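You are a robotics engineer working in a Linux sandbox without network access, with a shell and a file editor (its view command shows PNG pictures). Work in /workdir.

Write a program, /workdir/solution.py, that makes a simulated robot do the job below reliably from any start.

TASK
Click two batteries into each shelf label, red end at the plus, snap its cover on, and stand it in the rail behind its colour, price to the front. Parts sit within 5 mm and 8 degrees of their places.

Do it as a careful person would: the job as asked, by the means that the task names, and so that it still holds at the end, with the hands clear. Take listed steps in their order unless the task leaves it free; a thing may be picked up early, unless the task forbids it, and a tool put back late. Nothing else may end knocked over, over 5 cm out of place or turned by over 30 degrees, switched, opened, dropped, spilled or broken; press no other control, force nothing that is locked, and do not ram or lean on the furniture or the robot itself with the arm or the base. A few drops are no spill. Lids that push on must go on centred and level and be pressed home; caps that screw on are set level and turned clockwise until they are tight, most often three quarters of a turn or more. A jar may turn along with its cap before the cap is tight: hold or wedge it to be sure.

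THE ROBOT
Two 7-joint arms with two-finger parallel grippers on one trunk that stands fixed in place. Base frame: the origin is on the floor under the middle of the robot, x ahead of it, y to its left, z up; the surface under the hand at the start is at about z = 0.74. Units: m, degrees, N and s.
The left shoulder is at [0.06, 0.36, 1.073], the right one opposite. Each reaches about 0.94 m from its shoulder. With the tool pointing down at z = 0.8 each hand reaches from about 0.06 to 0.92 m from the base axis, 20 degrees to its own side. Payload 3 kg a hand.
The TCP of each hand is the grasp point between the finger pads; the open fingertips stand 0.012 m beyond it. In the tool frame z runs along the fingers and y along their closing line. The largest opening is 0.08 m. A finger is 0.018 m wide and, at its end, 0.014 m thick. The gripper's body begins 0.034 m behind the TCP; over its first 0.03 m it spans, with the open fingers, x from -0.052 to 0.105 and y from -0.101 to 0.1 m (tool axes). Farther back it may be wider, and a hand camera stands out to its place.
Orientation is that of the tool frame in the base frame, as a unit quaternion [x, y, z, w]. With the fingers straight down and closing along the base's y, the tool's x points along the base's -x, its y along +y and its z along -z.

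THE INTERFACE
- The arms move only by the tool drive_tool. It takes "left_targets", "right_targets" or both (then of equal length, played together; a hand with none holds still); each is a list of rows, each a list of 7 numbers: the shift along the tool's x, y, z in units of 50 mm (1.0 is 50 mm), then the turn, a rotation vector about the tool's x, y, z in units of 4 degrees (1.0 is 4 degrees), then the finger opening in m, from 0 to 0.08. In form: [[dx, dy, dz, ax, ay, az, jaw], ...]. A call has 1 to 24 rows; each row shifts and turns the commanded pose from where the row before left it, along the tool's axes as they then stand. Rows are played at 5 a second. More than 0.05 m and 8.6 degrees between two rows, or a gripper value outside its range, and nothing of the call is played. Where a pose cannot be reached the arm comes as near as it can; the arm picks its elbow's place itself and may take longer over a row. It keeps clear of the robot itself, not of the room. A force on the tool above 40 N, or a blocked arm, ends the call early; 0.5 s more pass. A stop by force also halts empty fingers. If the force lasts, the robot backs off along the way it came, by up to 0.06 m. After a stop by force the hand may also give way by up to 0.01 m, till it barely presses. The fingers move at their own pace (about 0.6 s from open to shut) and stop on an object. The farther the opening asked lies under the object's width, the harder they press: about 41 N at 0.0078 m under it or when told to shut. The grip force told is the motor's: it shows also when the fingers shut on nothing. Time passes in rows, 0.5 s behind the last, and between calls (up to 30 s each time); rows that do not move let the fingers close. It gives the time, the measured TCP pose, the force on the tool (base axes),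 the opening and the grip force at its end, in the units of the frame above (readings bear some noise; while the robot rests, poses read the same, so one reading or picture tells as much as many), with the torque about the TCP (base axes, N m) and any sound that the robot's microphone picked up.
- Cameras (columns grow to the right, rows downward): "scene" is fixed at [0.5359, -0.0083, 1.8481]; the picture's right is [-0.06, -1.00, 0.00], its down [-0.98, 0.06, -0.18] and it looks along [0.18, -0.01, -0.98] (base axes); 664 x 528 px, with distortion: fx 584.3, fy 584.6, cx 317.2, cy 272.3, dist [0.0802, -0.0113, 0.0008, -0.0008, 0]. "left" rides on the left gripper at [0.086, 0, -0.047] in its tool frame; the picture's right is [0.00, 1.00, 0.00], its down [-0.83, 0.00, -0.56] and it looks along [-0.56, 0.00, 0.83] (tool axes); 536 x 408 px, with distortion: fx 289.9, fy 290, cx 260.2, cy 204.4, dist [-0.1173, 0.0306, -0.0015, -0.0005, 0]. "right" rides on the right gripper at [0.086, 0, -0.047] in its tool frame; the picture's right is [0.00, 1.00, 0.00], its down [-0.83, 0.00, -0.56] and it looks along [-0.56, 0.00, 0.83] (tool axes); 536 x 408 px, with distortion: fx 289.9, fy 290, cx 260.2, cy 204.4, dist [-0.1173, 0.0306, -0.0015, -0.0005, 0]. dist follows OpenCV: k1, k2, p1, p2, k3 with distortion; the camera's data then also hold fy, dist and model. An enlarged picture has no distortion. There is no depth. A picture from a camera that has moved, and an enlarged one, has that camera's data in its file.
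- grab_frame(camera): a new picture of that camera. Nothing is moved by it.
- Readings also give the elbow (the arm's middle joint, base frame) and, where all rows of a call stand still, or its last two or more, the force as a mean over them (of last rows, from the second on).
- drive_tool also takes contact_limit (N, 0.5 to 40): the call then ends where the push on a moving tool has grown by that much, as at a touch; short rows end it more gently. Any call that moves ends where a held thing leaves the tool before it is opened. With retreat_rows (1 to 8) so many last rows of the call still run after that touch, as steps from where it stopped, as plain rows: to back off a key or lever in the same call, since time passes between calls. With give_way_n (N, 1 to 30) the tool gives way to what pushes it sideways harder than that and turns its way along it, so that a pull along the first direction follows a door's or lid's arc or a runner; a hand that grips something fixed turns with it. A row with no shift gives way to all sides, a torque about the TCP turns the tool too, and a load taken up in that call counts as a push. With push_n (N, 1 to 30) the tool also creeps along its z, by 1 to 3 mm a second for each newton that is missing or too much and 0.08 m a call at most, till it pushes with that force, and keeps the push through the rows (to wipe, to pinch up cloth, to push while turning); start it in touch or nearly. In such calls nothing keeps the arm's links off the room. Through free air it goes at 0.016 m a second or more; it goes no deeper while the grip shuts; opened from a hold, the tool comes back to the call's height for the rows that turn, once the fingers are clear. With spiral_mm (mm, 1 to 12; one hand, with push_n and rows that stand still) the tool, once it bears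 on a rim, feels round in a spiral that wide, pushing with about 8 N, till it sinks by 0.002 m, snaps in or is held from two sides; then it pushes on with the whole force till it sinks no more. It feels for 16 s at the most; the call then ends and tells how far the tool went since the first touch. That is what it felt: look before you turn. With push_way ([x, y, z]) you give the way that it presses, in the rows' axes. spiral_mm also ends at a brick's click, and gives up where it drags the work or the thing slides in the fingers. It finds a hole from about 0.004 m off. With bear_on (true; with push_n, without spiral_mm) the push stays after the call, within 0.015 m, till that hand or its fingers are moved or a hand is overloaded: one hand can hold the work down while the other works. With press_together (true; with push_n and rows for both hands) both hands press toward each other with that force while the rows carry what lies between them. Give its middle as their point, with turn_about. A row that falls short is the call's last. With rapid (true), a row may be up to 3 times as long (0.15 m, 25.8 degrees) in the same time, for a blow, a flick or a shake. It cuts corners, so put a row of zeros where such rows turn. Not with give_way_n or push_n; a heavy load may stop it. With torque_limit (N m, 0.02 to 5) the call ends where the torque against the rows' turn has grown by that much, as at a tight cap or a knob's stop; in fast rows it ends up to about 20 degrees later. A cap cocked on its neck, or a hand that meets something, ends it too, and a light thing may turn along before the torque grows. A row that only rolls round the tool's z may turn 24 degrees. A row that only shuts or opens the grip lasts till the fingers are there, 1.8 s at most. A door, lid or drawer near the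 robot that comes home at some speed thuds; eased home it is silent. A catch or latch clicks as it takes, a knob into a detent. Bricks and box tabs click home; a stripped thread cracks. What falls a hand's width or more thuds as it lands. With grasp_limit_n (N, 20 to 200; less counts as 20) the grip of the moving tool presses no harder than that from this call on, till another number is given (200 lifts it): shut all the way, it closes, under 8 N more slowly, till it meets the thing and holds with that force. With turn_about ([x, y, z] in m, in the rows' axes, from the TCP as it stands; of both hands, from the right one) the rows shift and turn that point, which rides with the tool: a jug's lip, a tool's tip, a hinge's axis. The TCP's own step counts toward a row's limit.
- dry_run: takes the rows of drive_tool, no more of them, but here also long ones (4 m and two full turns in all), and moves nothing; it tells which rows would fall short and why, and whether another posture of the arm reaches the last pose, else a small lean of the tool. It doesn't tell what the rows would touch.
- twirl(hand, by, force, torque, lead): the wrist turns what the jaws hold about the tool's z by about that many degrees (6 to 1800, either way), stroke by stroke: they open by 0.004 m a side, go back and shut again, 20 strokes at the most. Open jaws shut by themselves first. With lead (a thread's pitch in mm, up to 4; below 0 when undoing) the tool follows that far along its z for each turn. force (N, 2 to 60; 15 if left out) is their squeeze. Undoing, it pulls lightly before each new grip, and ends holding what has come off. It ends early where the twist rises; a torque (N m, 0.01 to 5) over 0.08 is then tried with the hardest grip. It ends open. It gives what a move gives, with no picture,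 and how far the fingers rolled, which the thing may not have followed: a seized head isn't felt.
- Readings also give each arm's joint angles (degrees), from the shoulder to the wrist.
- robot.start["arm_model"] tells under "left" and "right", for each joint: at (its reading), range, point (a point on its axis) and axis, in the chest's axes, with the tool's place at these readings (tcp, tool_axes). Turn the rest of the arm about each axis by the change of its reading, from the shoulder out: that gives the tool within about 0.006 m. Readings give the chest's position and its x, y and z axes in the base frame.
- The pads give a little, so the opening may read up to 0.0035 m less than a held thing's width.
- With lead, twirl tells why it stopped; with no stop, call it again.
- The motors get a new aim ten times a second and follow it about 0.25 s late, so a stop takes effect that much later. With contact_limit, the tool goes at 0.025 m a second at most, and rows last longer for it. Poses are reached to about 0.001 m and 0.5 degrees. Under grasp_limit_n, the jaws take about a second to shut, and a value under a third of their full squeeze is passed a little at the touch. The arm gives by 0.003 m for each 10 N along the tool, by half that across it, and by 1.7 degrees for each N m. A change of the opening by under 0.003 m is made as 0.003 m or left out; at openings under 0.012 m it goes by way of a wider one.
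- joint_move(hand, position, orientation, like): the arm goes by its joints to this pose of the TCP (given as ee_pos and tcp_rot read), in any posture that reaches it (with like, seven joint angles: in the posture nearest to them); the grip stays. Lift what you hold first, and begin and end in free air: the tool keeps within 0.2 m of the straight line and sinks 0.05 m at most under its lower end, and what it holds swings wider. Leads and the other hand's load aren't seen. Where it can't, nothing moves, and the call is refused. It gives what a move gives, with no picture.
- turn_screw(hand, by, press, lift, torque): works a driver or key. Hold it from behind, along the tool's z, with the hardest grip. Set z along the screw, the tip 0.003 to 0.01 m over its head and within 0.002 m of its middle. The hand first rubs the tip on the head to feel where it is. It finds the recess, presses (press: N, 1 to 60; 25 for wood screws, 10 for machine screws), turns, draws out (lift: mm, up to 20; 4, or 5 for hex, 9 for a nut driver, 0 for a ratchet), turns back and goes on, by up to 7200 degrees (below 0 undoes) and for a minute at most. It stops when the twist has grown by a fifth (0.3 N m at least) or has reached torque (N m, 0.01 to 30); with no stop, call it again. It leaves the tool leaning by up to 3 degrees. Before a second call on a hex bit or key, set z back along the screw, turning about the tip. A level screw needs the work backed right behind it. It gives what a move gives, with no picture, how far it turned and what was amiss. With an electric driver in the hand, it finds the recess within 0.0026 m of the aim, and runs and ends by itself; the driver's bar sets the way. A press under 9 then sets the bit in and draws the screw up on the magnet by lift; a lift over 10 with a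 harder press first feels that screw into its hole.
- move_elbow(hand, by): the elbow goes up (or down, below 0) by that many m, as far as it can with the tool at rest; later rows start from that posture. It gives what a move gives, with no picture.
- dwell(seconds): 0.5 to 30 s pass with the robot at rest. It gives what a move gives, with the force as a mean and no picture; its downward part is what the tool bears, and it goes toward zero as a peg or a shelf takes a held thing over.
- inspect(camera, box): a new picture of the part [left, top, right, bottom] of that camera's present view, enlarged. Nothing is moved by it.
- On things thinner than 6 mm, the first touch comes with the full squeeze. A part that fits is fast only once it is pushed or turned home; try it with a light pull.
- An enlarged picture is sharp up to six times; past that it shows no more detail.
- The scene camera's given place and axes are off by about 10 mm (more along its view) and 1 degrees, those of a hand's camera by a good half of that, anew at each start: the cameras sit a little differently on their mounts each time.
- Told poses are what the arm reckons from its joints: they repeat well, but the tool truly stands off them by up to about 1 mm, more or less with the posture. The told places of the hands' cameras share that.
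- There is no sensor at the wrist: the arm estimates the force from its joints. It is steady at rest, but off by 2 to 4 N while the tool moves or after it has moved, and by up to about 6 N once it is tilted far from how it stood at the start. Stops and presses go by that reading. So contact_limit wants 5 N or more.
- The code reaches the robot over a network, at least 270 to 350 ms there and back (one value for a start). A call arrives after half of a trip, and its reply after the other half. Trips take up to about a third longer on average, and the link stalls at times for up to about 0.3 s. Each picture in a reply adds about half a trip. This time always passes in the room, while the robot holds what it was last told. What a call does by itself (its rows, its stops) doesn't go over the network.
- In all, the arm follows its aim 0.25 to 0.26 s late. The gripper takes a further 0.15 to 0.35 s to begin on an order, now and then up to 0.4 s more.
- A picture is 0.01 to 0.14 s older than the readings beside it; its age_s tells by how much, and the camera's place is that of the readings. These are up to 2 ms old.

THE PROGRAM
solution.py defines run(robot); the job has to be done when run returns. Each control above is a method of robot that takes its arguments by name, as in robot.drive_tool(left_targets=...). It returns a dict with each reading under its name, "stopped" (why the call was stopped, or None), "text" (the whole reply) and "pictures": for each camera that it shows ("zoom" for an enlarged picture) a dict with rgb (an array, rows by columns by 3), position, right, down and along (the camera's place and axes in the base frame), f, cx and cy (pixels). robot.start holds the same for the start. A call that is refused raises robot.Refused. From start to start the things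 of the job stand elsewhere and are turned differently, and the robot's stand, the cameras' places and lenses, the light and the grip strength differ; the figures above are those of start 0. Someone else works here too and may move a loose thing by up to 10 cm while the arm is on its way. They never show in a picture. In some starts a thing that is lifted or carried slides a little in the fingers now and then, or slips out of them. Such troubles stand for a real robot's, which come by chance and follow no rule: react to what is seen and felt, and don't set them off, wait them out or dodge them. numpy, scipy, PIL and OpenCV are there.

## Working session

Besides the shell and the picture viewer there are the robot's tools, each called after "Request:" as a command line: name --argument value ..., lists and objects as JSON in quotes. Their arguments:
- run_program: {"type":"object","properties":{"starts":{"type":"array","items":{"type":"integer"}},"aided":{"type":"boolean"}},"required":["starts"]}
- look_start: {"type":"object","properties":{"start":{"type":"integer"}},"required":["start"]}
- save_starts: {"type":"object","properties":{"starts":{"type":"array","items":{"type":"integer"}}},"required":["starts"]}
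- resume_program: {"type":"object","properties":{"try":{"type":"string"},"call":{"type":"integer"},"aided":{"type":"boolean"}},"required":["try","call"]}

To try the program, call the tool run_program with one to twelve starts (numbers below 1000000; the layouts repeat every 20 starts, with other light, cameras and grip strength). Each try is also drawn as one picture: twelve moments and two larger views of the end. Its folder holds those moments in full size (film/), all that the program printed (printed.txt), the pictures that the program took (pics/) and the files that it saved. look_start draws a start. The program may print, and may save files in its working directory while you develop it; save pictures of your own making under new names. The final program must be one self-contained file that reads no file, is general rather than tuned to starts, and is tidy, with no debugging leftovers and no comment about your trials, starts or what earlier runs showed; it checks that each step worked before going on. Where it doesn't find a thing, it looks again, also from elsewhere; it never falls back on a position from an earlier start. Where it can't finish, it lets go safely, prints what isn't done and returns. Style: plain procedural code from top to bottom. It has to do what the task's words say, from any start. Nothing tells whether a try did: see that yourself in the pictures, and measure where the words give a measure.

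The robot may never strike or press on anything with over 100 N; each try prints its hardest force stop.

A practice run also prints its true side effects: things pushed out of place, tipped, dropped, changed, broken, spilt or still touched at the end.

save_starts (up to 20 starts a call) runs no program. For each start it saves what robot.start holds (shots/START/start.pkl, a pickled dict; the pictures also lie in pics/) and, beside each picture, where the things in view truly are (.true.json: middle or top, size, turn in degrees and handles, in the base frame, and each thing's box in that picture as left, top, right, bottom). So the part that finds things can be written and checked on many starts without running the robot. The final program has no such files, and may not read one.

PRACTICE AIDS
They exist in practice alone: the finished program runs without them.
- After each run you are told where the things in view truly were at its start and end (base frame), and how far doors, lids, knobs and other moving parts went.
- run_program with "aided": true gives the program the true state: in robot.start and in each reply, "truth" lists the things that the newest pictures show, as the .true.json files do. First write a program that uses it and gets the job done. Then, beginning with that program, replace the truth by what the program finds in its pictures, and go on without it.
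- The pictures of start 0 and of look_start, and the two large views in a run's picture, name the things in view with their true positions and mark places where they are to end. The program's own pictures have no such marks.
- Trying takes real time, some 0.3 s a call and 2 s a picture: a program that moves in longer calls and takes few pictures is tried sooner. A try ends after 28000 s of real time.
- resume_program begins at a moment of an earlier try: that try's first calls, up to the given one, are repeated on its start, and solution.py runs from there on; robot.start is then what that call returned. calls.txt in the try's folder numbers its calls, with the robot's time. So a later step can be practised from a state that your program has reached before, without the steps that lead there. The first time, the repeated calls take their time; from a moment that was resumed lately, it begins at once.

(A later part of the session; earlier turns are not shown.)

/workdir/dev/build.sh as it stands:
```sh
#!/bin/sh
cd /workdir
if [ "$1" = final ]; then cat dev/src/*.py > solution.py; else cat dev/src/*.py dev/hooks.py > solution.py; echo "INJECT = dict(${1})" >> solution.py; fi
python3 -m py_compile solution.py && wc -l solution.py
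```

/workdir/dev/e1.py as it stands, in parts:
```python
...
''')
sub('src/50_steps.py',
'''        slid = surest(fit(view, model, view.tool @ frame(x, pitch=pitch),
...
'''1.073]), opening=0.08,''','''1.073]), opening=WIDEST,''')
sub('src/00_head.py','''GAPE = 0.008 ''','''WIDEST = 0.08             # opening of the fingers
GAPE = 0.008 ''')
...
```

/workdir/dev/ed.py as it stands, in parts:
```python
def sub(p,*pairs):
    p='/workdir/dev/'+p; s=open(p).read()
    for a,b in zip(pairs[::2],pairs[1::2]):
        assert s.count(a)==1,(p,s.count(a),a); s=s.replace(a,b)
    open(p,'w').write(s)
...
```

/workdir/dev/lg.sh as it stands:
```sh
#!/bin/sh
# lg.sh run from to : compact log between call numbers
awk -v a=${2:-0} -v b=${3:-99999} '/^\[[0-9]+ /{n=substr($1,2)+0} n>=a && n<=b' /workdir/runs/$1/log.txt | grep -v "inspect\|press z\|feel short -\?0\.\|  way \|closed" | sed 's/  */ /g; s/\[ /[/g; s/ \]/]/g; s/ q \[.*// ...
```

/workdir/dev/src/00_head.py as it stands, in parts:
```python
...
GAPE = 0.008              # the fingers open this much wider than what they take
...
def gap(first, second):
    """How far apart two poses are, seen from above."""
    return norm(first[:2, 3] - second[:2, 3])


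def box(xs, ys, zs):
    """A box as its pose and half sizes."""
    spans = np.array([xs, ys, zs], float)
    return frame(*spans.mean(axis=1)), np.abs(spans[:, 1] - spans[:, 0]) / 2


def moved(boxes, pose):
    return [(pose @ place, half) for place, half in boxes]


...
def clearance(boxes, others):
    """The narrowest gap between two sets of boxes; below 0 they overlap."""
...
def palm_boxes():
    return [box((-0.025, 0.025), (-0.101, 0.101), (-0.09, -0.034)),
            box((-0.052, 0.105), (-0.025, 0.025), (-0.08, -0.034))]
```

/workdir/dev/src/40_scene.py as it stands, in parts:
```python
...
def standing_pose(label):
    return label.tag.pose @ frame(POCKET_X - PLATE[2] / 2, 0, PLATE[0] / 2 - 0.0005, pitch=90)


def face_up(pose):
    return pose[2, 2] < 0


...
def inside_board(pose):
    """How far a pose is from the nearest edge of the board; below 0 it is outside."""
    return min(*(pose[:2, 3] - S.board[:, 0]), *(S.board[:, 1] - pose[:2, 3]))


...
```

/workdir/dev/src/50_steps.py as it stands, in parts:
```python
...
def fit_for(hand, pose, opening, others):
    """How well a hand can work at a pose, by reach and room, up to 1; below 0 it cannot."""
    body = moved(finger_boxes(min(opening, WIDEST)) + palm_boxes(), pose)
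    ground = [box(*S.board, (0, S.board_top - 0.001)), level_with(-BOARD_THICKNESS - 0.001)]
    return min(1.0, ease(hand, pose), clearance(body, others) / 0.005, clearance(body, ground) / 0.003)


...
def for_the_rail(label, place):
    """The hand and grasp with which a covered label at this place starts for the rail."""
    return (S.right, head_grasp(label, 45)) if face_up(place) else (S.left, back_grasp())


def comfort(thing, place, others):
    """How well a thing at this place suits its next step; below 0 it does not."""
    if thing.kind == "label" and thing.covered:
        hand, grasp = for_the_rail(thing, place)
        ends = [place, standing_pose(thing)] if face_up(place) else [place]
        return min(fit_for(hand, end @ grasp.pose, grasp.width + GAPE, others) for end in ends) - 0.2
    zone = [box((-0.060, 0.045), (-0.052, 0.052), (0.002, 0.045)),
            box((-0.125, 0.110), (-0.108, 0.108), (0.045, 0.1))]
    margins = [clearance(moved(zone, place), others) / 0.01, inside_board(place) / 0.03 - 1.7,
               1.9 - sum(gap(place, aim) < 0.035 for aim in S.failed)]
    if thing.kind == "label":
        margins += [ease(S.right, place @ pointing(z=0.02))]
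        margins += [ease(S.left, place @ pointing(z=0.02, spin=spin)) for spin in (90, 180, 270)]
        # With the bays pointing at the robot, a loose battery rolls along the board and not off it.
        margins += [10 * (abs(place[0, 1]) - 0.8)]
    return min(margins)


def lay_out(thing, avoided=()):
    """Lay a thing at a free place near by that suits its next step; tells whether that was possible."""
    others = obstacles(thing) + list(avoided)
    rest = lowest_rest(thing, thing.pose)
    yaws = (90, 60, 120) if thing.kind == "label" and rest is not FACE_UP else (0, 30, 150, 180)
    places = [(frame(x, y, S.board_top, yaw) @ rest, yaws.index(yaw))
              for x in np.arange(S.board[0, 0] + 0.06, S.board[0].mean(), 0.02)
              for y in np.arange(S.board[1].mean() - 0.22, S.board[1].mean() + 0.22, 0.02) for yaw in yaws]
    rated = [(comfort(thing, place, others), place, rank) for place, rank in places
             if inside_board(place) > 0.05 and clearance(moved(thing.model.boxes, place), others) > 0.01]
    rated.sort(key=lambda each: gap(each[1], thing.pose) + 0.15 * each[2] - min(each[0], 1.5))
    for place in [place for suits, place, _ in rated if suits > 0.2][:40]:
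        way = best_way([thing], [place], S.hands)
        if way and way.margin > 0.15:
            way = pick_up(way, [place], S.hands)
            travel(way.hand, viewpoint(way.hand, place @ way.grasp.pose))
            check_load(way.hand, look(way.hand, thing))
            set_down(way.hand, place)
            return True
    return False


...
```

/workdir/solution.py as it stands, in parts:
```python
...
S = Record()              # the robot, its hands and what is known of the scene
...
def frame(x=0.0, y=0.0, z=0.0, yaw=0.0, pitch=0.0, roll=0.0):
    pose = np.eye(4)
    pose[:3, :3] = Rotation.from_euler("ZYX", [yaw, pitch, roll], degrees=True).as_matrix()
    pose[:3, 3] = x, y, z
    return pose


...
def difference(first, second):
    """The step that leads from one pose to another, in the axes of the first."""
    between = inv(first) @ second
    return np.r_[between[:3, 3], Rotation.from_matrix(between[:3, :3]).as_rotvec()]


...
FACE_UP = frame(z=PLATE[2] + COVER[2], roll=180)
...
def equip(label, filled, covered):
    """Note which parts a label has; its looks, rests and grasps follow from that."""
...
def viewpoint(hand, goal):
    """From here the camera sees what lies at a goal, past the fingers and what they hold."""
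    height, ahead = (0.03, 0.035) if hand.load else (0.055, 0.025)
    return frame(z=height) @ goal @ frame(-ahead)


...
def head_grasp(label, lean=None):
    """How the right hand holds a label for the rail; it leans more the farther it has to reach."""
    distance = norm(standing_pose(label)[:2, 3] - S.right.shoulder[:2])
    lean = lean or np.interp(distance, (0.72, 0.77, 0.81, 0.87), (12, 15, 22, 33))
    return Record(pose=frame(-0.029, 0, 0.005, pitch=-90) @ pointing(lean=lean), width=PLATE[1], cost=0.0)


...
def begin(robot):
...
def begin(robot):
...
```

View /workdir/runs/036_start36/film.png

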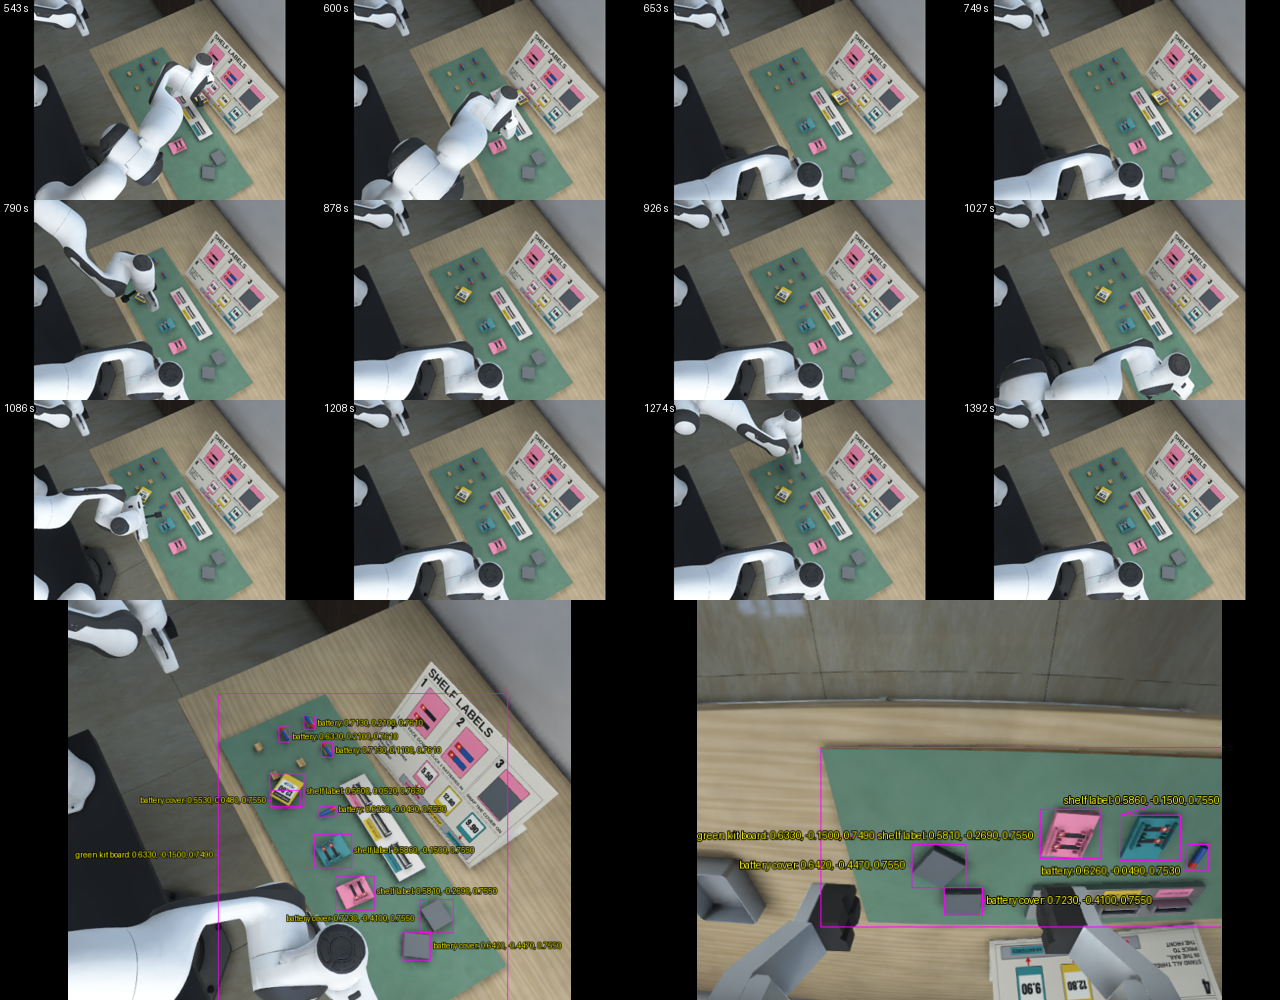

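```bash
cd /workdir/dev; sed -n 414,424p ../runs/036_start36/calls.txt; head -3 ../runs/036_start36/calls.txt; cat src/*.py > ../solution.py; cat >> ../solution.py <<'E'

def run(robot):
    np.set_printoptions(precision=3, suppress=True, linewidth=200)
    st = dict(robot.start); print(st['text'][:900]); print([j['range'] for j in st.get('arm_model',{}).get('right',{}).get('joints',[])] if 'arm_model' in st else None)
    st['pictures'] = {n: robot.grab_frame(camera=n)['pictures'][n] for n in ('left', 'right')}
    robot.start = st; begin(robot); h = S.right
    l = S.labels[1]; equip(l, [0, 1], True); l.tag.pose = frame(0.70, -0.15, 0.76)
    goal = viewpoint(h, frame(0.56, 0.052, 0.748, 30) @ FACE_UP @ head_grasp(l, 45).pose)
    print(h.pose, goal, h.joints)
    d = difference(h.pose, goal)
    print(robot.dry_run(right_targets=[np.r_[d[:3] / 0.05, np.degrees(d[3:]) / 4, 0.07].tolist()])['text'])
E
python3 -c "
import pickle
s=pickle.load(open('/workdir/shots/100/start.pkl','rb'))['arm_model']['right']
print(s if not isinstance(s,dict) else {k:(v if k!='joints' else [j['range'] for j in v]) for k,v in s.items()})"; cat kin.py | head -40
```

```text
414 981.8 s inspect
415 983.7 s drive_tool
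416 984.0 s inspect
417 987.4 s drive_tool
418 994.2 s drive_tool
419 997.0 s drive_tool
420 998.6 s drive_tool
421 1004.3 s drive_tool
422 1006.3 s drive_tool
423 1012.1 s joint_move
424 1014.7 s drive_tool
1 0.6 s grab_frame
2 1.4 s grab_frame
3 2.3 s grab_frame
{'at': [20.31, 5.2, 4.79, 120.27, -0.56, 54.63, 25.3], 'range': [[-164.0, 164.0], [-99.0, 99.0], [-164.0, 164.0], [6.0, 174.0], [-164.0, 164.0], [-33.0, 179.0], [-209.0, 119.0]], 'point': [[0.06, -0.36, 0.0], [0.06, -0.36, 0.0], [0.0869, -0.3501, 0.3147], [0.1613, -0.3152, 0.3072], [0.4874, -0.1613, 0.1517], [0.4874, -0.1613, 0.1517], [0.5668, -0.1236, 0.0446]], 'axis': [[0.0, 0.0, 1.0], [-0.3471, 0.9378, 0.0], [0.085, 0.0315, 0.9959], [-0.4238, 0.9057, 0.0076], [0.7359, 0.3492, -0.58], [-0.429, 0.9033, -0.0004], [-0.0012, -0.001, -1.0]], 'slides': [False, False, False, False, False, False, False], 'tcp': [0.5667, -0.1237, -0.0554], 'tool_axes': [[-1.0, -0.0017, 0.0012], [-0.0017, 1.0, -0.001], [-0.0012, -0.001, -1.0]]}
import pickle,numpy as np
from scipy.spatial.transform import Rotation as Rot
from scipy.optimize import least_squares
st=pickle.load(open('/workdir/shots/13/start.pkl','rb'))
def down(yaw=0.0, pitch=0.0, roll=0.0):
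    return (Rot.from_euler('z', yaw, degrees=True) * Rot.from_euler('y', 180 + pitch, degrees=True)* Rot.from_euler('x', roll, degrees=True)).as_matrix()
def fk(h,q):
    m=st['arm_model'][h]; R=np.eye(3); t=np.array(st['chest position'],float); pts=[];ax=[]
    for a,p,d in zip(np.array(m['axis']),np.array(m['point']),np.radians(np.array(q)-m['at'])):
        a=a/np.linalg.norm(a)
        pts.append(R@p+t); ax.append(R@a)
        Q=Rot.from_rotvec(a*d).as_matrix(); t=t+R@(p-Q@p); R=R@Q
    return R@m['tcp']+t, R@np.array(m['tool_axes']).T, np.array(pts), np.array(ax)
def ik(h,p,R,q0,w=1e-4):
    rg=np.array(st['arm_model'][h]['range'])
    def f(q):
        a,B,_,_=fk(h,q)
        return np.r_[a-p,0.2*Rot.from_matrix(B@R.T).as_rotvec(),w*np.radians(q-q0)*10]
    s=least_squares(f,np.clip(q0,rg[:,0]+1,rg[:,1]-1),bounds=(rg[:,0],rg[:,1]))
    return s.x,np.linalg.norm(s.fun[:6])
if __name__=='__main__':
    np.set_printoptions(precision=1,suppress=True,linewidth=150)
    print(fk('right',[25.1, 49.8, 9.4, 77.8, 137.9, -32.9, -118.6])[0]*1000, fk('left',[-30.2, 41.0, 62.9, 129.8, 67.0, 17.0, -134.6])[0]*1000)
    q0=np.array([20,30,0,100,0,45,20.])
    for x,y in [(0.628,-0.195),(0.628,0.0),(0.678,-0.345),(0.728,0.045),(0.828,-0.245),(0.828,-0.1),(0.828,0.045)]:
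        for t in (0,10,20,30):
            q,e=ik('right',np.array([x,y,0.86]),down(0,-t),q0)
            print(x,y,t,q,round(e*1000,1))
    for x,y,z in [(0.813,0.11,0.771),(0.813,0.11,0.83),(0.763,0.01,0.83),(0.713,-0.04,0.83),(0.70,-0.26,0.8),(0.7,-0.15,0.8)]:
        q,e=ik('left',np.array([x,y,z]),down(-90),q0*[1,1,1,1,1,1,-3]); print('L',x,y,z,q,round(e*1000,1))
    for x,y,z in [(0.84,-0.45,0.83),(0.84,-0.31,0.83),(0.74,-0.66,0.83),(0.70,0.1,0.83),(0.65,0.1,0.83)]:
        q,e=ik('right',np.array([x,y,z]),down(0),q0); print('R',x,y,z,q,round(e*1000,1))
```

Request:
resume_program --try "036_start36" --call 419

```text
start 36: the program ran to its end; ended at 999 s after 3 calls; force stops 0; side effects: none; picture: runs/037_start36/film.png
truly, at the start (base frame, m): shelf label middle [0.581, -0.269, 0.755], turned -94.0 degrees; shelf label middle [0.58, -0.013, 0.755], turned -6.0 degrees; shelf label middle [0.586, -0.15, 0.755], turned 90.0 degrees; battery middle [0.713, 0.21, 0.761], turned -90.0 degrees; battery middle [0.713, 0.11, 0.761], turned 90.0 degrees; battery cover middle [0.723, -0.41, 0.755], turned -90.0 degrees; battery middle [0.633, 0.21, 0.761], turned 90.0 degrees; battery middle [0.633, 0.11, 0.761], turned -90.0 degrees; battery cover middle [0.642, -0.447, 0.755], turned 146.0 degrees; battery middle [0.553, 0.21, 0.761], turned -90.0 degrees; battery middle [0.553, 0.11, 0.761], turned 90.0 degrees; battery cover middle [0.543, -0.41, 0.755], turned -90.0 degrees; green kit board middle [0.633, -0.15, 0.749], turned -90.0 degrees; label rail middle [0.728, -0.15, 0.761], turned -90.0 degrees; shelf label leaflet middle [0.938, -0.133, 0.873], turned -84.0 degrees
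truly, at the end (base frame, m): shelf label middle [0.581, -0.269, 0.755], turned -94.0 degrees; shelf label middle [0.56, 0.052, 0.763], turned -60.0 degrees; shelf label middle [0.586, -0.15, 0.755], turned 90.0 degrees; battery middle [0.713, 0.21, 0.761], turned -90.0 degrees; battery middle [0.713, 0.11, 0.761], turned 90.0 degrees; battery cover middle [0.723, -0.41, 0.755], turned -90.0 degrees; battery middle [0.633, 0.21, 0.761], turned 90.0 degrees; battery middle [0.626, -0.049, 0.753], turned 0.0 degrees; battery cover middle [0.642, -0.447, 0.755], turned 146.0 degrees; battery cover middle [0.553, 0.048, 0.755], turned 120.0 degrees; green kit board middle [0.633, -0.15, 0.749], turned -90.0 degrees; label rail middle [0.728, -0.15, 0.761], turned -90.0 degrees; shelf label leaflet middle [0.94, -0.132, 0.873], turned -84.0 degrees
time: 997.0
left_ee_pos: [0.4214, 0.4312, 0.9869]
left_tcp_rot: [0.003, 1.0, 0.001, 0.0]
left_wrist_force: [2.2, -0.6, -0.7]
left_ft_torque: [0.28, 0.24, 0.09]
left_gripper_width: 0.0799
left_grip_force: 0.0
left_joint angles: [-4.9, -24.9, -6.5, 157.6, -3.8, 47.2, -8.6]
left_elbow: [0.0011, 0.364, 1.394]
right_ee_pos: [0.5104, -0.0139, 0.8315]
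right_tcp_rot: [0.934, 0.078, 0.316, -0.144]
right_wrist_force: [0.0, -0.9, 0.4]
right_ft_torque: [0.05, 0.06, 0.06]
right_gripper_width: 0.0671
right_grip_force: 0.0
right_joint angles: [127.7, 98.7, -74.9, 134.4, 135.9, 55.1, -208.4]
right_elbow: [-0.0659, -0.0669, 1.0039]
right hand out of reach, approached as far as the arm can: row 6 (row 6: joint 2, 7 at its end (1 is at the shoulder); short by 0.015 m and 7.0 degrees)
right joints allow a turn about the tool's z of: [360.0, 0.0]
chest position: [-0.0002, 0.0001, 1.0731]
chest axes: [[1.0, 0
[]
[[ 0.788  0.237  0.568  0.51 ]
 [ 0.055 -0.946  0.319 -0.014]
 [ 0.613 -0.22  -0.759  0.832]
 [ 0.     0.     0.     1.   ]] [[ 0.612  0.5    0.612  0.52 ]
 [ 0.354 -0.866  0.354  0.029]
 [ 0.707  0.    -0.707  0.802]
 [ 0.     0.     0.     1.   ]] [ 127.7   98.7  -74.9  134.4  135.9   55.1 -208.4]
right hand would fall short: row 1 (row 1: joint 2, 7 at its end (1 is at the shoulder); short by 0.05 m and 20.0 degrees; another posture of the arm reaches the last pose)
```

```bash
cd /workdir/runs; for d in 02[1-9]_* 03[0-3]_*; do grep -A4 "== take_by_the_head" $d/log.txt 2>/dev/null | grep -B1 "sight.*tilt 1[78]" | sed "s/^/$d /; s/  */ /g" | cut -c1-150; done; grep -l "did not get where" */log.txt
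```

```text
033_start30 [239 535s] look 61 right q [ -1. 44. 41. 117. -117. 46. -54.]
033_start30 [239 535s] sight yellow label [625.4 2.2 770. 0.4 -0. 180. ] err [-0.6 0.2 -0.5] trueyaw -90.0 tilt 180 [1.0, 1.0]
033_start33 [435 945s] look 130 right q [ 55. 28. -12. 127. -109. 26. -31.]
033_start33 [435 945s] sight yellow label [535. -0.1 770.3 -0.5 -0. 180. ] err [ 0. -0.1 -0.2] trueyaw -90.0 tilt 180 [1.0, 1.0]
033_start33 --
033_start33 [492 1090s] look 145 right q [ -5. 40. 50. 130. -118. 54. -46.]
033_start33 [492 1090s] sight yellow label [537.5 -0.7 770.3 -0.8 0. 180. ] err [ 0.5 -0.7 -0.2] trueyaw -91.0 tilt 180 [1.0, 1.0]
033_start33 --
033_start33 [534 1182s] look 159 right q [ 19. 38. 32. 118. -86. 61. -38.]
033_start33 [534 1182s] sight yellow label [551.6 -17.4 770.3 -31.3 0. 180. ] err [ 0.6 -0.4 -0.2] trueyaw -121.0 tilt 180 [1.0, 1.0]
033_start35 [388 853s] look 116 right q [ 78. 59. -53. 112. -43. -11. -80.]
033_start35 [388 853s] sight yellow label [ 684.9 -0.1 769.7 -0.5 -0. -180. ] err [-0.1 -0.1 -0.8] trueyaw -91.0 tilt 180 [1.0, 1.0]
036_start36/log.txt
```

```bash
cd /workdir/dev; python3 - <<'E'
from ed import *
sub('src/50_steps.py',
'''    if thing.kind == "label" and thing.covered:
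        hand, grasp = for_the_rail(thing, place)
        ends = [place, standing_pose(thing)] if face_up(place) else [place]
        return min(fit_for(hand, end @ grasp.pose, grasp.width + GAPE, others) for end in ends) - 0.2
''','''    margins = [1.9 - sum(gap(place, aim) < 0.035 for aim in S.failed)]
    if thing.kind == "label" and thing.covered:
        hand, grasp = for_the_rail(thing, place)
        ends = [place, standing_pose(thing)] if face_up(place) else [place]
        return min(margins + [fit_for(hand, end @ grasp.pose, grasp.width + GAPE, others) - 0.2 for end in ends])
''',
'''    margins = [clearance(moved(zone, place), others) / 0.01, inside_board(place) / 0.03 - 1.7,
               1.9 - sum(gap(place, aim) < 0.035 for aim in S.failed)]
''','''    margins += [clearance(moved(zone, place), others) / 0.01, inside_board(place) / 0.03 - 1.7]
''',
'''else (0, 30, 150, 180)''','''else (180, 210, 150, 0)''')
sub('src/00_head.py',
'''            box((-0.052, 0.105), (-0.025, 0.025), (-0.08, -0.034))]''',
'''            box((-0.052, 0.105), (-0.025, 0.025), (-0.08, -0.034)),
            box((-0.05, 0.05), (-0.05, 0.05), (-0.25, -0.09))]''')
E
sh build.sh "state={'yellow':([0,1],True)}"
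```

```text
1641 solution.py
```

Request:
resume_program --try "033_start36" --call 238 --aided true

```text
start 36: the program ran to its end; ended at 1371 s after 404 calls; force stops 0; side effects: none; picture: runs/038_start36/film.png
truly, at the start (base frame, m): shelf label middle [0.581, -0.269, 0.755], turned -94.0 degrees; shelf label middle [0.58, -0.013, 0.755], turned -6.0 degrees; shelf label middle [0.586, -0.15, 0.755], turned 90.0 degrees; battery middle [0.713, 0.21, 0.761], turned -90.0 degrees; battery middle [0.713, 0.11, 0.761], turned 90.0 degrees; battery cover middle [0.723, -0.41, 0.755], turned -90.0 degrees; battery middle [0.633, 0.21, 0.761], turned 90.0 degrees; battery middle [0.633, 0.11, 0.761], turned -90.0 degrees; battery cover middle [0.642, -0.447, 0.755], turned 146.0 degrees; battery middle [0.553, 0.21, 0.761], turned -90.0 degrees; battery middle [0.553, 0.11, 0.761], turned 90.0 degrees; battery cover middle [0.543, -0.41, 0.755], turned -90.0 degrees; green kit board middle [0.633, -0.15, 0.749], turned -90.0 degrees; label rail middle [0.728, -0.15, 0.761], turned -90.0 degrees; shelf label leaflet middle [0.938, -0.133, 0.873], turned -84.0 degrees
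truly, at the end (base frame, m): shelf label middle [0.733, -0.055, 0.798], turned 90.0 degrees; shelf label middle [0.733, -0.149, 0.798], turned 90.0 degrees; shelf label middle [0.733, -0.246, 0.798], turned 90.0 degrees; battery middle [0.739, -0.055, 0.795], turned 90.0 degrees; battery middle [0.74, -0.055, 0.816], turned 90.0 degrees; battery cover middle [0.742, -0.055, 0.806], turned -90.0 degrees; battery middle [0.739, -0.246, 0.795], turned 90.0 degrees; battery middle [0.74, -0.246, 0.816], turned 90.0 degrees; battery cover middle [0.741, -0.246, 0.806], turned 90.0 degrees; battery cover middle [0.741, -0.149, 0.806], turned -90.0 degrees; green kit board middle [0.633, -0.15, 0.749], turned -90.0 degrees
calls 404 looks 91 time 1371.3 cpu 172
```

```bash
cd /workdir/dev; W=200 ./lg.sh 038_start36 60 175 | grep  "yellow label\|==\|\*\|feel\|SETB" | grep -v "recover\|survey\|look_closer" | head -50; grep "  way" ../runs/038_start36/log.txt | head -4; grep -A3 "== take_by\|== stand_in" ../runs/038_start36/log.txt | grep look | head
```

```text
[60 740s] == lay_out yellow label
[62 746s] * joint_move [] None []
[64 750s] sight yellow label [814.3 -102. 767.8 95.6 -1.1 -168.3] err [-0.3 -1. -0.5] trueyaw 6.0 tilt 168 [0.52, 1.0, 0.46, 0.71, 0.31]
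[72 765s] load yellow label change [-0.5 -0.1 -0.4 0. 0.4 0.] [560.5 -13.7 811.3 179.7 -0.3 -179.3] err [0.5 -0.7 -0.2] trueyaw 90.0 tilt 179 [0.83] w 0.0753
[80 785s] * joint_move [] None []
 yellow label [559.5 -48.2 769.2 -179.8] 
[95 822s] sight yellow label [559.8 -47.7 769.2 -179.7 0. 180.] err [-0.2 -0.7 -1.3] trueyaw 90.0 tilt 180 [0.99, 0.98]
[115 854s] sight yellow label [559.8 -47.8 769.2 -179.7 0. 180.] err [-0.2 -0.8 -1.3] trueyaw 90.0 tilt 180 [0.99, 0.99]
[128 874s] == take_by_the_head yellow label
[131 881s] sight yellow label [559.2 -47.9 769.2 -179.9 -0. -180.] err [-0.8 -0.9 -1.3] trueyaw 90.0 tilt 180 [1.0, 1.0]
[137 890s] == stand_in_rail yellow label
[140 898s] load yellow label change [0.4 -0.2 1. -0. 0.7 0.1] [723.6 -150.9 824.5 164.8 89.7 164.7] err [0.1 -0.8 -0.5] trueyaw 90.0 tilt 90 [1.0] w 0.0589
[146 907s] == check_standing yellow label
[148 910s] == lay_out teal label
[164 934s] == bring_part teal label
[166 944s] * joint_move [] None []
[70 761s]   way right margin 0.90 grasp [  0.   -4.1  -5.3 -90.  -20.    0. ] seat [560.  -47.5 769.2 180.    0.  180. ]
[137 890s]   way right margin 1.00 grasp [-29.   0.   5.   0.  45.   0.] seat [ 559.8  -47.8  769.2 -179.7    0.   180. ]
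[156 922s]   way right margin 1.00 grasp [  3.    0.   14.3 180.    0.  180. ] seat [ 585.  -150.   747.2   90.     0.     0. ]
[174 958s]   way left margin 0.62 grasp [ -0.    0.   10.7 180.    0.  180. ] seat [ 585.  -168.5  766.3  180.     0.     0. ]
[131 881s] look 50 right q [  8.  70.  31.  55.  -8. 101.  32.]
[140 898s] look 51 right q [ 75.  66. -56. 102. 114.  14. -53.]
[242 1074s] look 67 left q [ 42.  53.   5.  75.  -5.  52. -42.]
[263 1120s] look 69 right q [ 30.  36. -21. 107.  20.  28.  -2.]
[366 1299s] look 85 left q [ 25.  60.  32.  72. -33.  58. -27.]
[387 1344s] look 87 right q [ 56.  51. -38.  90.  35.  40.   7.]
```

```bash
cd /workdir/dev; sh build.sh; cp -r src src_039
```

```text
1641 solution.py
```

Request:
run_program --starts '[37,38,39,40,41,42,43,44,45,48]' --aided true

```text
start 37: the program ran to its end; ended at 934 s after 491 calls; force stops 0; side effects: none; picture: runs/039_start37/film.png
truly, at the start (base frame, m): shelf label middle [0.536, -0.36, 0.755], turned 90.0 degrees; shelf label middle [0.545, -0.11, 0.755], turned 46.0 degrees; shelf label middle [0.549, -0.241, 0.755], turned 2.0 degrees; battery middle [0.663, 0.11, 0.761], turned -90.0 degrees; battery middle [0.663, 0.01, 0.761], turned 90.0 degrees; battery cover middle [0.673, -0.51, 0.755], turned -90.0 degrees; battery middle [0.583, 0.11, 0.761], turned 90.0 degrees; battery middle [0.583, 0.01, 0.761], turned -90.0 degrees; battery cover middle [0.583, -0.61, 0.755], turned -90.0 degrees; battery middle [0.503, 0.11, 0.761], turned -90.0 degrees; battery middle [0.503, 0.01, 0.761], turned 90.0 degrees; battery cover middle [0.493, -0.51, 0.755], turned -90.0 degrees; green kit board middle [0.583, -0.25, 0.749], turned -90.0 degrees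; label rail middle [0.678, -0.25, 0.761], turned -90.0 degrees; shelf label leaflet middle [0.912, -0.277, 0.873], turned -79.0 degrees
truly, at the end (base frame, m): shelf label middle [0.683, -0.155, 0.798], turned 90.0 degrees; shelf label middle [0.683, -0.249, 0.798], turned 90.0 degrees; shelf label middle [0.683, -0.346, 0.798], turned 90.0 degrees; battery middle [0.69, -0.155, 0.816], turned 90.0 degrees; battery cover middle [0.691, -0.346, 0.806], turned -90.0 degrees; battery middle [0.689, -0.155, 0.795], turned 90.0 degrees; battery cover middle [0.691, -0.155, 0.806], turned -90.0 degrees; battery cover middle [0.691, -0.249, 0.806], turned -90.0 degrees; green kit board middle [0.583, -0.25, 0.749], turned -90.0 degrees; label rail middle [0.678, -0.25, 0.761], turned -90.0 degrees
Looking again: the yellow label is not where it was.
Looking again: a part is not in sight.
calls 491 looks 101 time 934.3 cpu 63

start 38: the program ran to its end; ended at 860 s after 448 calls; force stops 0; side effects: none; picture: runs/039_start38/film.png
truly, at the start (base frame, m): shelf label middle [0.576, -0.287, 0.755], turned 61.0 degrees; shelf label middle [0.586, -0.09, 0.755], turned 90.0 degrees; shelf label middle [0.586, -0.2, 0.755], turned 90.0 degrees; battery middle [0.713, 0.16, 0.761], turned -90.0 degrees; battery middle [0.713, 0.06, 0.761], turned 90.0 degrees; battery cover middle [0.723, -0.46, 0.755], turned -90.0 degrees; battery middle [0.633, 0.16, 0.761], turned 90.0 degrees; battery middle [0.633, 0.06, 0.761], turned -90.0 degrees; battery cover middle [0.64, -0.509, 0.755], turned -16.0 degrees; battery middle [0.553, 0.16, 0.761], turned -90.0 degrees; battery middle [0.553, 0.06, 0.761], turned 90.0 degrees; battery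 cover middle [0.543, -0.46, 0.755], turned -90.0 degrees; green kit board middle [0.633, -0.2, 0.749], turned -90.0 degrees; label rail middle [0.728, -0.2, 0.761], turned -90.0 degrees
truly, at the end (base frame, m): shelf label middle [0.733, -0.105, 0.798], turned 90.0 degrees; shelf label middle [0.733, -0.2, 0.798], turned 90.0 degrees; shelf label middle [0.733, -0.295, 0.798], turned 90.0 degrees; battery middle [0.739, -0.105, 0.795], turned 90.0 degrees; battery middle [0.74, -0.105, 0.816], turned 90.0 degrees; battery cover middle [0.741, -0.105, 0.806], turned -90.0 degrees; battery middle [0.739, -0.295, 0.795], turned 90.0 degrees; battery middle [0.74, -0.295, 0.816], turned 90.0 degrees; battery cover middle [0.741, -0.295, 0.806], turned -90.0 degrees; battery cover middle [0.741, -0.2, 0.806], turned -90.0 degrees; green kit board middle [0.633, -0.2, 0.749], turned -90.0 degrees; label rail middle [0.728, -0.2, 0.761], turned -90.0 degrees
Looking again: the cover has slipped out of the right hand.
calls 448 looks 84 time 859.9 cpu 74

start 39: the program ran to its end; ended at 1370 s after 666 calls; force stops 0; side effects: none; picture: runs/039_start39/film.png
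truly, at the start (base frame, m): shelf label middle [0.686, -0.26, 0.755], turned 90.0 degrees; shelf label middle [0.7, -0.066, 0.755], turned -178.0 degrees; shelf label middle [0.686, -0.15, 0.755], turned 90.0 degrees; battery middle [0.813, 0.21, 0.761], turned -90.0 degrees; battery middle [0.813, 0.11, 0.761], turned 90.0 degrees; battery cover middle [0.823, -0.41, 0.755], turned -90.0 degrees; battery middle [0.733, 0.21, 0.761], turned 90.0 degrees; battery middle [0.733, 0.11, 0.761], turned -90.0 degrees; battery cover middle [0.743, -0.539, 0.755], turned -104.0 degrees; battery middle [0.653, 0.21, 0.761], turned -90.0 degrees; battery middle [0.653, 0.11, 0.761], turned 90.0 degrees; battery cover middle [0.643, -0.41, 0.755], turned -90.0 degrees; green kit board middle [0.733, -0.15, 0.749], turned -90.0 degrees; label rail middle [0.828, -0.15, 0.761], turned -90.0 degrees
truly, at the end (base frame, m): shelf label middle [0.833, -0.055, 0.798], turned 90.0 degrees; shelf label middle [0.833, -0.15, 0.798], turned 90.0 degrees; shelf label middle [0.833, -0.245, 0.798], turned 90.0 degrees; battery middle [0.84, -0.055, 0.816], turned 90.0 degrees; battery middle [0.839, -0.055, 0.795], turned 90.0 degrees; battery cover middle [0.841, -0.055, 0.806], turned -90.0 degrees; battery cover middle [0.841, -0.245, 0.806], turned 90.0 degrees; battery cover middle [0.841, -0.15, 0.806], turned 90.0 degrees
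Looking again: the battery has slipped out of the left hand.
Looking again: the cover has slipped out of the right hand.
Looking again: no hand could take the teal label where it lay.
Looking again: no hand could take the battery where it lay.
Looking again: no hand could take the battery where it lay.
Looking again: the fingers did not close on the battery.
calls 666 looks 157 time 1370.2 cpu 169

start 40: the program ran to its end; ended at 1929 s after 945 calls; force stops 0; side effects: none; picture: runs/039_start40/film.png
truly, at the start (base frame, m): shelf label middle [0.699, -0.201, 0.755], turned 154.0 degrees; shelf label middle [0.7, 0.026, 0.755], turned 81.0 degrees; shelf label middle [0.686, -0.1, 0.755], turned 90.0 degrees; battery middle [0.813, 0.26, 0.761], turned -90.0 degrees; battery middle [0.813, 0.16, 0.761], turned 90.0 degrees; battery cover middle [0.826, -0.377, 0.755], turned 46.0 degrees; battery middle [0.733, 0.26, 0.761], turned 90.0 degrees; battery middle [0.733, 0.16, 0.761], turned -90.0 degrees; battery cover middle [0.733, -0.46, 0.755], turned -90.0 degrees; battery middle [0.653, 0.26, 0.761], turned -90.0 degrees; battery middle [0.653, 0.16, 0.761], turned 90.0 degrees; battery cover middle [0.643, -0.36, 0.755], turned -90.0 degrees; green kit board middle [0.733, -0.1, 0.749], turned -90.0 degrees; label rail middle [0.828, -0.1, 0.761], turned -90.0 degrees
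truly, at the end (base frame, m): shelf label middle [0.666, 0.001, 0.755], turned -180.0 degrees; shelf label middle [0.833, -0.101, 0.798], turned 90.0 degrees; shelf label middle [0.833, -0.195, 0.798], turned 90.0 degrees; battery cover middle [0.666, -0.007, 0.763], turned 1.0 degrees; battery cover middle [0.841, -0.195, 0.806], turned -90.0 degrees; battery cover middle [0.841, -0.101, 0.805], turned -90.0 degrees
Looking again: the battery has slipped out of the left hand.
Looking again: the right arm did not get where it should.
Looking again: the right arm did not get where it should.
Looking again: the right arm did not get where it should.
Looking again: the pink label has slipped out of the left hand.
Looking again: the right arm did not get where it should.
Looking again: the right arm did not get where it should.
Looking again: the right arm did not get where it should.
Looking again: the right arm did not get where it should.
Looking again: the right arm did not get where it should.
Traceback (most recent call last):
  File "solution.py", line 1620, in run
    try: _run(_Robot(robot))
         ~~~~^^^^^^^^^^^^^^^
  File "solution.py", line 1512, in run
    survey()
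    ~~~~~~^^
  File "solution.py", line 1576, in g
    if before: before(*a, **k)
               ~~~~~~^^^^^^^^^
  File "solution.py", line 1611, in _stop
    if len(_D.last) >= 5 and len(set(_D.last[-5:])) == 1: raise RuntimeError('looping')
                                                          ^^^^^^^^^^^^^^^^^^^^^^^^^^^^^
RuntimeError: looping

calls 945 looks 152 time 1928.5 cpu 180

start 41: the program ran to its end; ended at 795 s after 423 calls; force stops 0; side effects: none; picture: runs/039_start41/film.png
truly, at the start (base frame, m): shelf label middle [0.586, -0.26, 0.755], turned 90.0 degrees; shelf label middle [0.586, -0.04, 0.755], turned 90.0 degrees; shelf label middle [0.586, -0.15, 0.755], turned 90.0 degrees; battery middle [0.713, 0.21, 0.761], turned -90.0 degrees; battery middle [0.713, 0.11, 0.761], turned 90.0 degrees; battery cover middle [0.723, -0.41, 0.755], turned -90.0 degrees; battery middle [0.633, 0.21, 0.761], turned 90.0 degrees; battery middle [0.633, 0.11, 0.761], turned -90.0 degrees; battery cover middle [0.635, -0.545, 0.755], turned 105.0 degrees; battery middle [0.553, 0.21, 0.761], turned -90.0 degrees; battery middle [0.553, 0.11, 0.761], turned 90.0 degrees; battery cover middle [0.543, -0.41, 0.755], turned -90.0 degrees; green kit board middle [0.633, -0.15, 0.749], turned -90.0 degrees; label rail middle [0.728, -0.15, 0.761], turned -90.0 degrees
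truly, at the end (base frame, m): shelf label middle [0.733, -0.054, 0.798], turned 90.0 degrees; shelf label middle [0.733, -0.15, 0.798], turned 90.0 degrees; shelf label middle [0.733, -0.245, 0.798], turned 90.0 degrees; battery middle [0.739, -0.054, 0.795], turned 90.0 degrees; battery middle [0.74, -0.054, 0.816], turned 90.0 degrees; battery cover middle [0.741, -0.245, 0.806], turned -90.0 degrees; battery middle [0.739, -0.245, 0.795], turned 90.0 degrees; battery middle [0.74, -0.245, 0.816], turned 90.0 degrees; battery cover middle [0.741, -0.054, 0.805], turned 90.0 degrees; battery middle [0.739, -0.15, 0.795], turned 90.0 degrees; battery middle [0.74, -0.15, 0.816], turned 90.0 degrees; battery cover middle [0.741, -0.15, 0.806], turned -90.0 degrees; green kit board middle [0.633, -0.15, 0.749], turned -90.0 degrees
calls 423 looks 73 time 795.0 cpu 56

start 42: the program ran to its end; ended at 1334 s after 686 calls; force stops 0; side effects: none; picture: runs/039_start42/film.png
truly, at the start (base frame, m): shelf label middle [0.678, -0.164, 0.755], turned 157.0 degrees; shelf label middle [0.686, 0.06, 0.755], turned 90.0 degrees; shelf label middle [0.686, -0.05, 0.755], turned 90.0 degrees; battery middle [0.813, 0.31, 0.761], turned -90.0 degrees; battery middle [0.813, 0.21, 0.761], turned 90.0 degrees; battery cover middle [0.823, -0.31, 0.755], turned -90.0 degrees; battery middle [0.733, 0.31, 0.761], turned 90.0 degrees; battery middle [0.733, 0.21, 0.761], turned -90.0 degrees; battery cover middle [0.728, -0.355, 0.755], turned 54.0 degrees; battery middle [0.653, 0.31, 0.761], turned -90.0 degrees; battery middle [0.653, 0.21, 0.761], turned 90.0 degrees; battery cover middle [0.643, -0.31, 0.755], turned -90.0 degrees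; green kit board middle [0.733, -0.05, 0.749], turned -90.0 degrees; label rail middle [0.828, -0.05, 0.761], turned -90.0 degrees
truly, at the end (base frame, m): shelf label middle [0.625, -0.13, 0.755], turned -179.0 degrees; shelf label middle [0.833, -0.05, 0.798], turned 90.0 degrees; shelf label middle [0.833, -0.146, 0.798], turned 90.0 degrees; battery cover middle [0.625, -0.138, 0.763], turned 1.0 degrees; battery cover middle [0.841, -0.146, 0.805], turned -90.0 degrees; battery cover middle [0.841, -0.05, 0.806], turned -90.0 degrees
Looking again: the right arm did not get where it should.
Looking again: the right arm did not get where it should.
Looking again: the right arm did not get where it should.
Looking again: the right arm did not get where it should.
Looking again: the right arm did not get where it should.
Traceback (most recent call last):
  File "solution.py", line 1620, in run
    try: _run(_Robot(robot))
         ~~~~^^^^^^^^^^^^^^^
  File "solution.py", line 1512, in run
    survey()
    ~~~~~~^^
  File "solution.py", line 1576, in g
    if before: before(*a, **k)
               ~~~~~~^^^^^^^^^
  File "solution.py", line 1611, in _stop
    if len(_D.last) >= 5 and len(set(_D.last[-5:])) == 1: raise RuntimeError('looping')
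                                                          ^^^^^^^^^^^^^^^^^^^^^^^^^^^^^
RuntimeError: looping

calls 686 looks 105 time 1334.0 cpu 98

start 43: the program ran to its end; ended at 977 s after 494 calls; force stops 0; side effects: none; picture: runs/039_start43/film.png
truly, at the start (base frame, m): shelf label middle [0.586, -0.21, 0.755], turned 90.0 degrees; shelf label middle [0.586, 0.01, 0.755], turned 90.0 degrees; shelf label middle [0.596, -0.083, 0.755], turned 24.0 degrees; battery middle [0.713, 0.26, 0.761], turned -90.0 degrees; battery middle [0.713, 0.16, 0.761], turned 90.0 degrees; battery cover middle [0.723, -0.36, 0.755], turned -90.0 degrees; battery middle [0.633, 0.26, 0.761], turned 90.0 degrees; battery middle [0.633, 0.16, 0.761], turned -90.0 degrees; battery cover middle [0.636, -0.411, 0.755], turned 113.0 degrees; battery middle [0.553, 0.26, 0.761], turned -90.0 degrees; battery middle [0.553, 0.16, 0.761], turned 90.0 degrees; battery cover middle [0.543, -0.36, 0.755], turned -90.0 degrees; green kit board middle [0.633, -0.1, 0.749], turned -90.0 degrees; label rail middle [0.728, -0.1, 0.761], turned -90.0 degrees; shelf label leaflet middle [0.97, -0.032, 0.873], turned -87.0 degrees
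truly, at the end (base frame, m): shelf label middle [0.733, -0.005, 0.798], turned 90.0 degrees; shelf label middle [0.733, -0.1, 0.798], turned 90.0 degrees; shelf label middle [0.733, -0.195, 0.798], turned 90.0 degrees; battery middle [0.739, -0.005, 0.795], turned 90.0 degrees; battery middle [0.74, -0.005, 0.816], turned 90.0 degrees; battery cover middle [0.741, -0.005, 0.806], turned -90.0 degrees; battery cover middle [0.742, -0.195, 0.806], turned 90.0 degrees; battery cover middle [0.741, -0.1, 0.806], turned -90.0 degrees; security tag middle [0.548, -0.79, 0.75], turned -110.0 degrees
Looking again: the battery has slipped out of the left hand.
calls 494 looks 92 time 976.3 cpu 89

start 44: the program ran to its end; ended at 853 s after 447 calls; force stops 0; side effects: none; picture: runs/039_start44/film.png
truly, at the start (base frame, m): shelf label middle [0.536, -0.26, 0.755], turned 90.0 degrees; shelf label middle [0.538, -0.016, 0.755], turned -140.0 degrees; shelf label middle [0.537, -0.128, 0.755], turned -91.0 degrees; battery middle [0.663, 0.21, 0.761], turned -90.0 degrees; battery middle [0.663, 0.11, 0.761], turned 90.0 degrees; battery cover middle [0.666, -0.438, 0.755], turned -69.0 degrees; battery middle [0.583, 0.21, 0.761], turned 90.0 degrees; battery middle [0.583, 0.11, 0.761], turned -90.0 degrees; battery cover middle [0.575, -0.503, 0.755], turned 61.0 degrees; battery middle [0.503, 0.21, 0.761], turned -90.0 degrees; battery middle [0.503, 0.11, 0.761], turned 90.0 degrees; battery cover middle [0.493, -0.41, 0.755], turned -90.0 degrees; green kit board middle [0.583, -0.15, 0.749], turned -90.0 degrees; label rail middle [0.678, -0.15, 0.761], turned -90.0 degrees; shelf label leaflet middle [0.905, -0.194, 0.873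], turned -88.0 degrees
truly, at the end (base frame, m): shelf label middle [0.683, -0.054, 0.798], turned 90.0 degrees; shelf label middle [0.683, -0.15, 0.798], turned 90.0 degrees; shelf label middle [0.683, -0.245, 0.798], turned 90.0 degrees; battery middle [0.689, -0.054, 0.795], turned 90.0 degrees; battery middle [0.69, -0.054, 0.816], turned 90.0 degrees; battery cover middle [0.691, -0.054, 0.806], turned -90.0 degrees; battery cover middle [0.691, -0.245, 0.806], turned -90.0 degrees; battery cover middle [0.691, -0.15, 0.805], turned -90.0 degrees; green kit board middle [0.583, -0.15, 0.749], turned -90.0 degrees; label rail middle [0.678, -0.15, 0.761], turned -90.0 degrees
Looking again: the battery has slipped out of the left hand.
calls 447 looks 81 time 852.3 cpu 65

start 45: the program ran to its end; ended at 1055 s after 525 calls; force stops 0; side effects: none; picture: runs/039_start45/film.png
truly, at the start (base frame, m): shelf label middle [0.586, -0.26, 0.755], turned 90.0 degrees; shelf label middle [0.596, -0.054, 0.755], turned -2.0 degrees; shelf label middle [0.586, -0.15, 0.755], turned 90.0 degrees; battery middle [0.713, 0.21, 0.761], turned -90.0 degrees; battery middle [0.713, 0.11, 0.761], turned 90.0 degrees; battery cover middle [0.732, -0.427, 0.755], turned 31.0 degrees; battery middle [0.633, 0.21, 0.761], turned 90.0 degrees; battery middle [0.633, 0.11, 0.761], turned -90.0 degrees; battery cover middle [0.634, -0.453, 0.755], turned 15.0 degrees; battery middle [0.553, 0.21, 0.761], turned -90.0 degrees; battery middle [0.553, 0.11, 0.761], turned 90.0 degrees; battery cover middle [0.543, -0.41, 0.755], turned -90.0 degrees; green kit board middle [0.633, -0.15, 0.749], turned -90.0 degrees; label rail middle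 [0.728, -0.15, 0.761], turned -90.0 degrees
truly, at the end (base frame, m): shelf label middle [0.733, -0.055, 0.798], turned 90.0 degrees; shelf label middle [0.733, -0.149, 0.798], turned 90.0 degrees; shelf label middle [0.733, -0.245, 0.798], turned 90.0 degrees; battery middle [0.739, -0.055, 0.795], turned 90.0 degrees; battery middle [0.74, -0.055, 0.816], turned 90.0 degrees; battery cover middle [0.741, -0.055, 0.806], turned -90.0 degrees; battery middle [0.739, -0.245, 0.795], turned 90.0 degrees; battery cover middle [0.741, -0.245, 0.805], turned -90.0 degrees; battery middle [0.74, -0.245, 0.816], turned 90.0 degrees; battery cover middle [0.741, -0.149, 0.806], turned -90.0 degrees; green kit board middle [0.633, -0.15, 0.749], turned -90.0 degrees
Looking again: the battery has slipped out of the left hand.
Looking again: the battery has slipped out of the left hand.
Looking again: the battery is not where it was.
calls 525 looks 111 time 1055.0 cpu 138

start 48: the program ran to its end; ended at 828 s after 424 calls; force stops 0; side effects: none; picture: runs/039_start48/film.png
truly, at the start (base frame, m): shelf label middle [0.487, -0.182, 0.755], turned -87.0 degrees; shelf label middle [0.505, 0.046, 0.755], turned -20.0 degrees; shelf label middle [0.486, -0.1, 0.755], turned 90.0 degrees; battery middle [0.613, 0.26, 0.761], turned -90.0 degrees; battery middle [0.613, 0.16, 0.761], turned 90.0 degrees; battery cover middle [0.605, -0.351, 0.755], turned -13.0 degrees; battery middle [0.533, 0.26, 0.761], turned 90.0 degrees; battery middle [0.533, 0.16, 0.761], turned -90.0 degrees; battery cover middle [0.523, -0.511, 0.755], turned 32.0 degrees; battery middle [0.453, 0.26, 0.761], turned -90.0 degrees; battery middle [0.453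, 0.16, 0.761], turned 90.0 degrees; battery cover middle [0.443, -0.36, 0.755], turned -90.0 degrees; label rail middle [0.628, -0.1, 0.761], turned -90.0 degrees; green kit board middle [0.533, -0.1, 0.749], turned -90.0 degrees; shelf label leaflet middle [0.856, -0.01, 0.873], turned -81.0 degrees
truly, at the end (base frame, m): shelf label middle [0.633, -0.004, 0.798], turned 90.0 degrees; shelf label middle [0.633, -0.1, 0.798], turned 90.0 degrees; shelf label middle [0.633, -0.195, 0.798], turned 90.0 degrees; battery middle [0.639, -0.004, 0.795], turned 90.0 degrees; battery middle [0.64, -0.004, 0.816], turned 90.0 degrees; battery cover middle [0.641, -0.195, 0.806], turned -90.0 degrees; battery middle [0.639, -0.195, 0.795], turned 90.0 degrees; battery middle [0.639, -0.1, 0.795], turned 90.0 degrees; battery cover middle [0.641, -0.004, 0.806], turned -90.0 degrees; battery middle [0.64, -0.195, 0.816], turned 90.0 degrees; battery middle [0.64, -0.1, 0.816], turned 90.0 degrees; battery cover middle [0.641, -0.1, 0.806], turned -90.0 degrees; green kit board middle [0.533, -0.1, 0.749], turned -90.0 degrees; security tag middle [0.448, -0.79, 0.75], turned -110.0 degrees
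calls 424 looks 73 time 828.2 cpu 108
```

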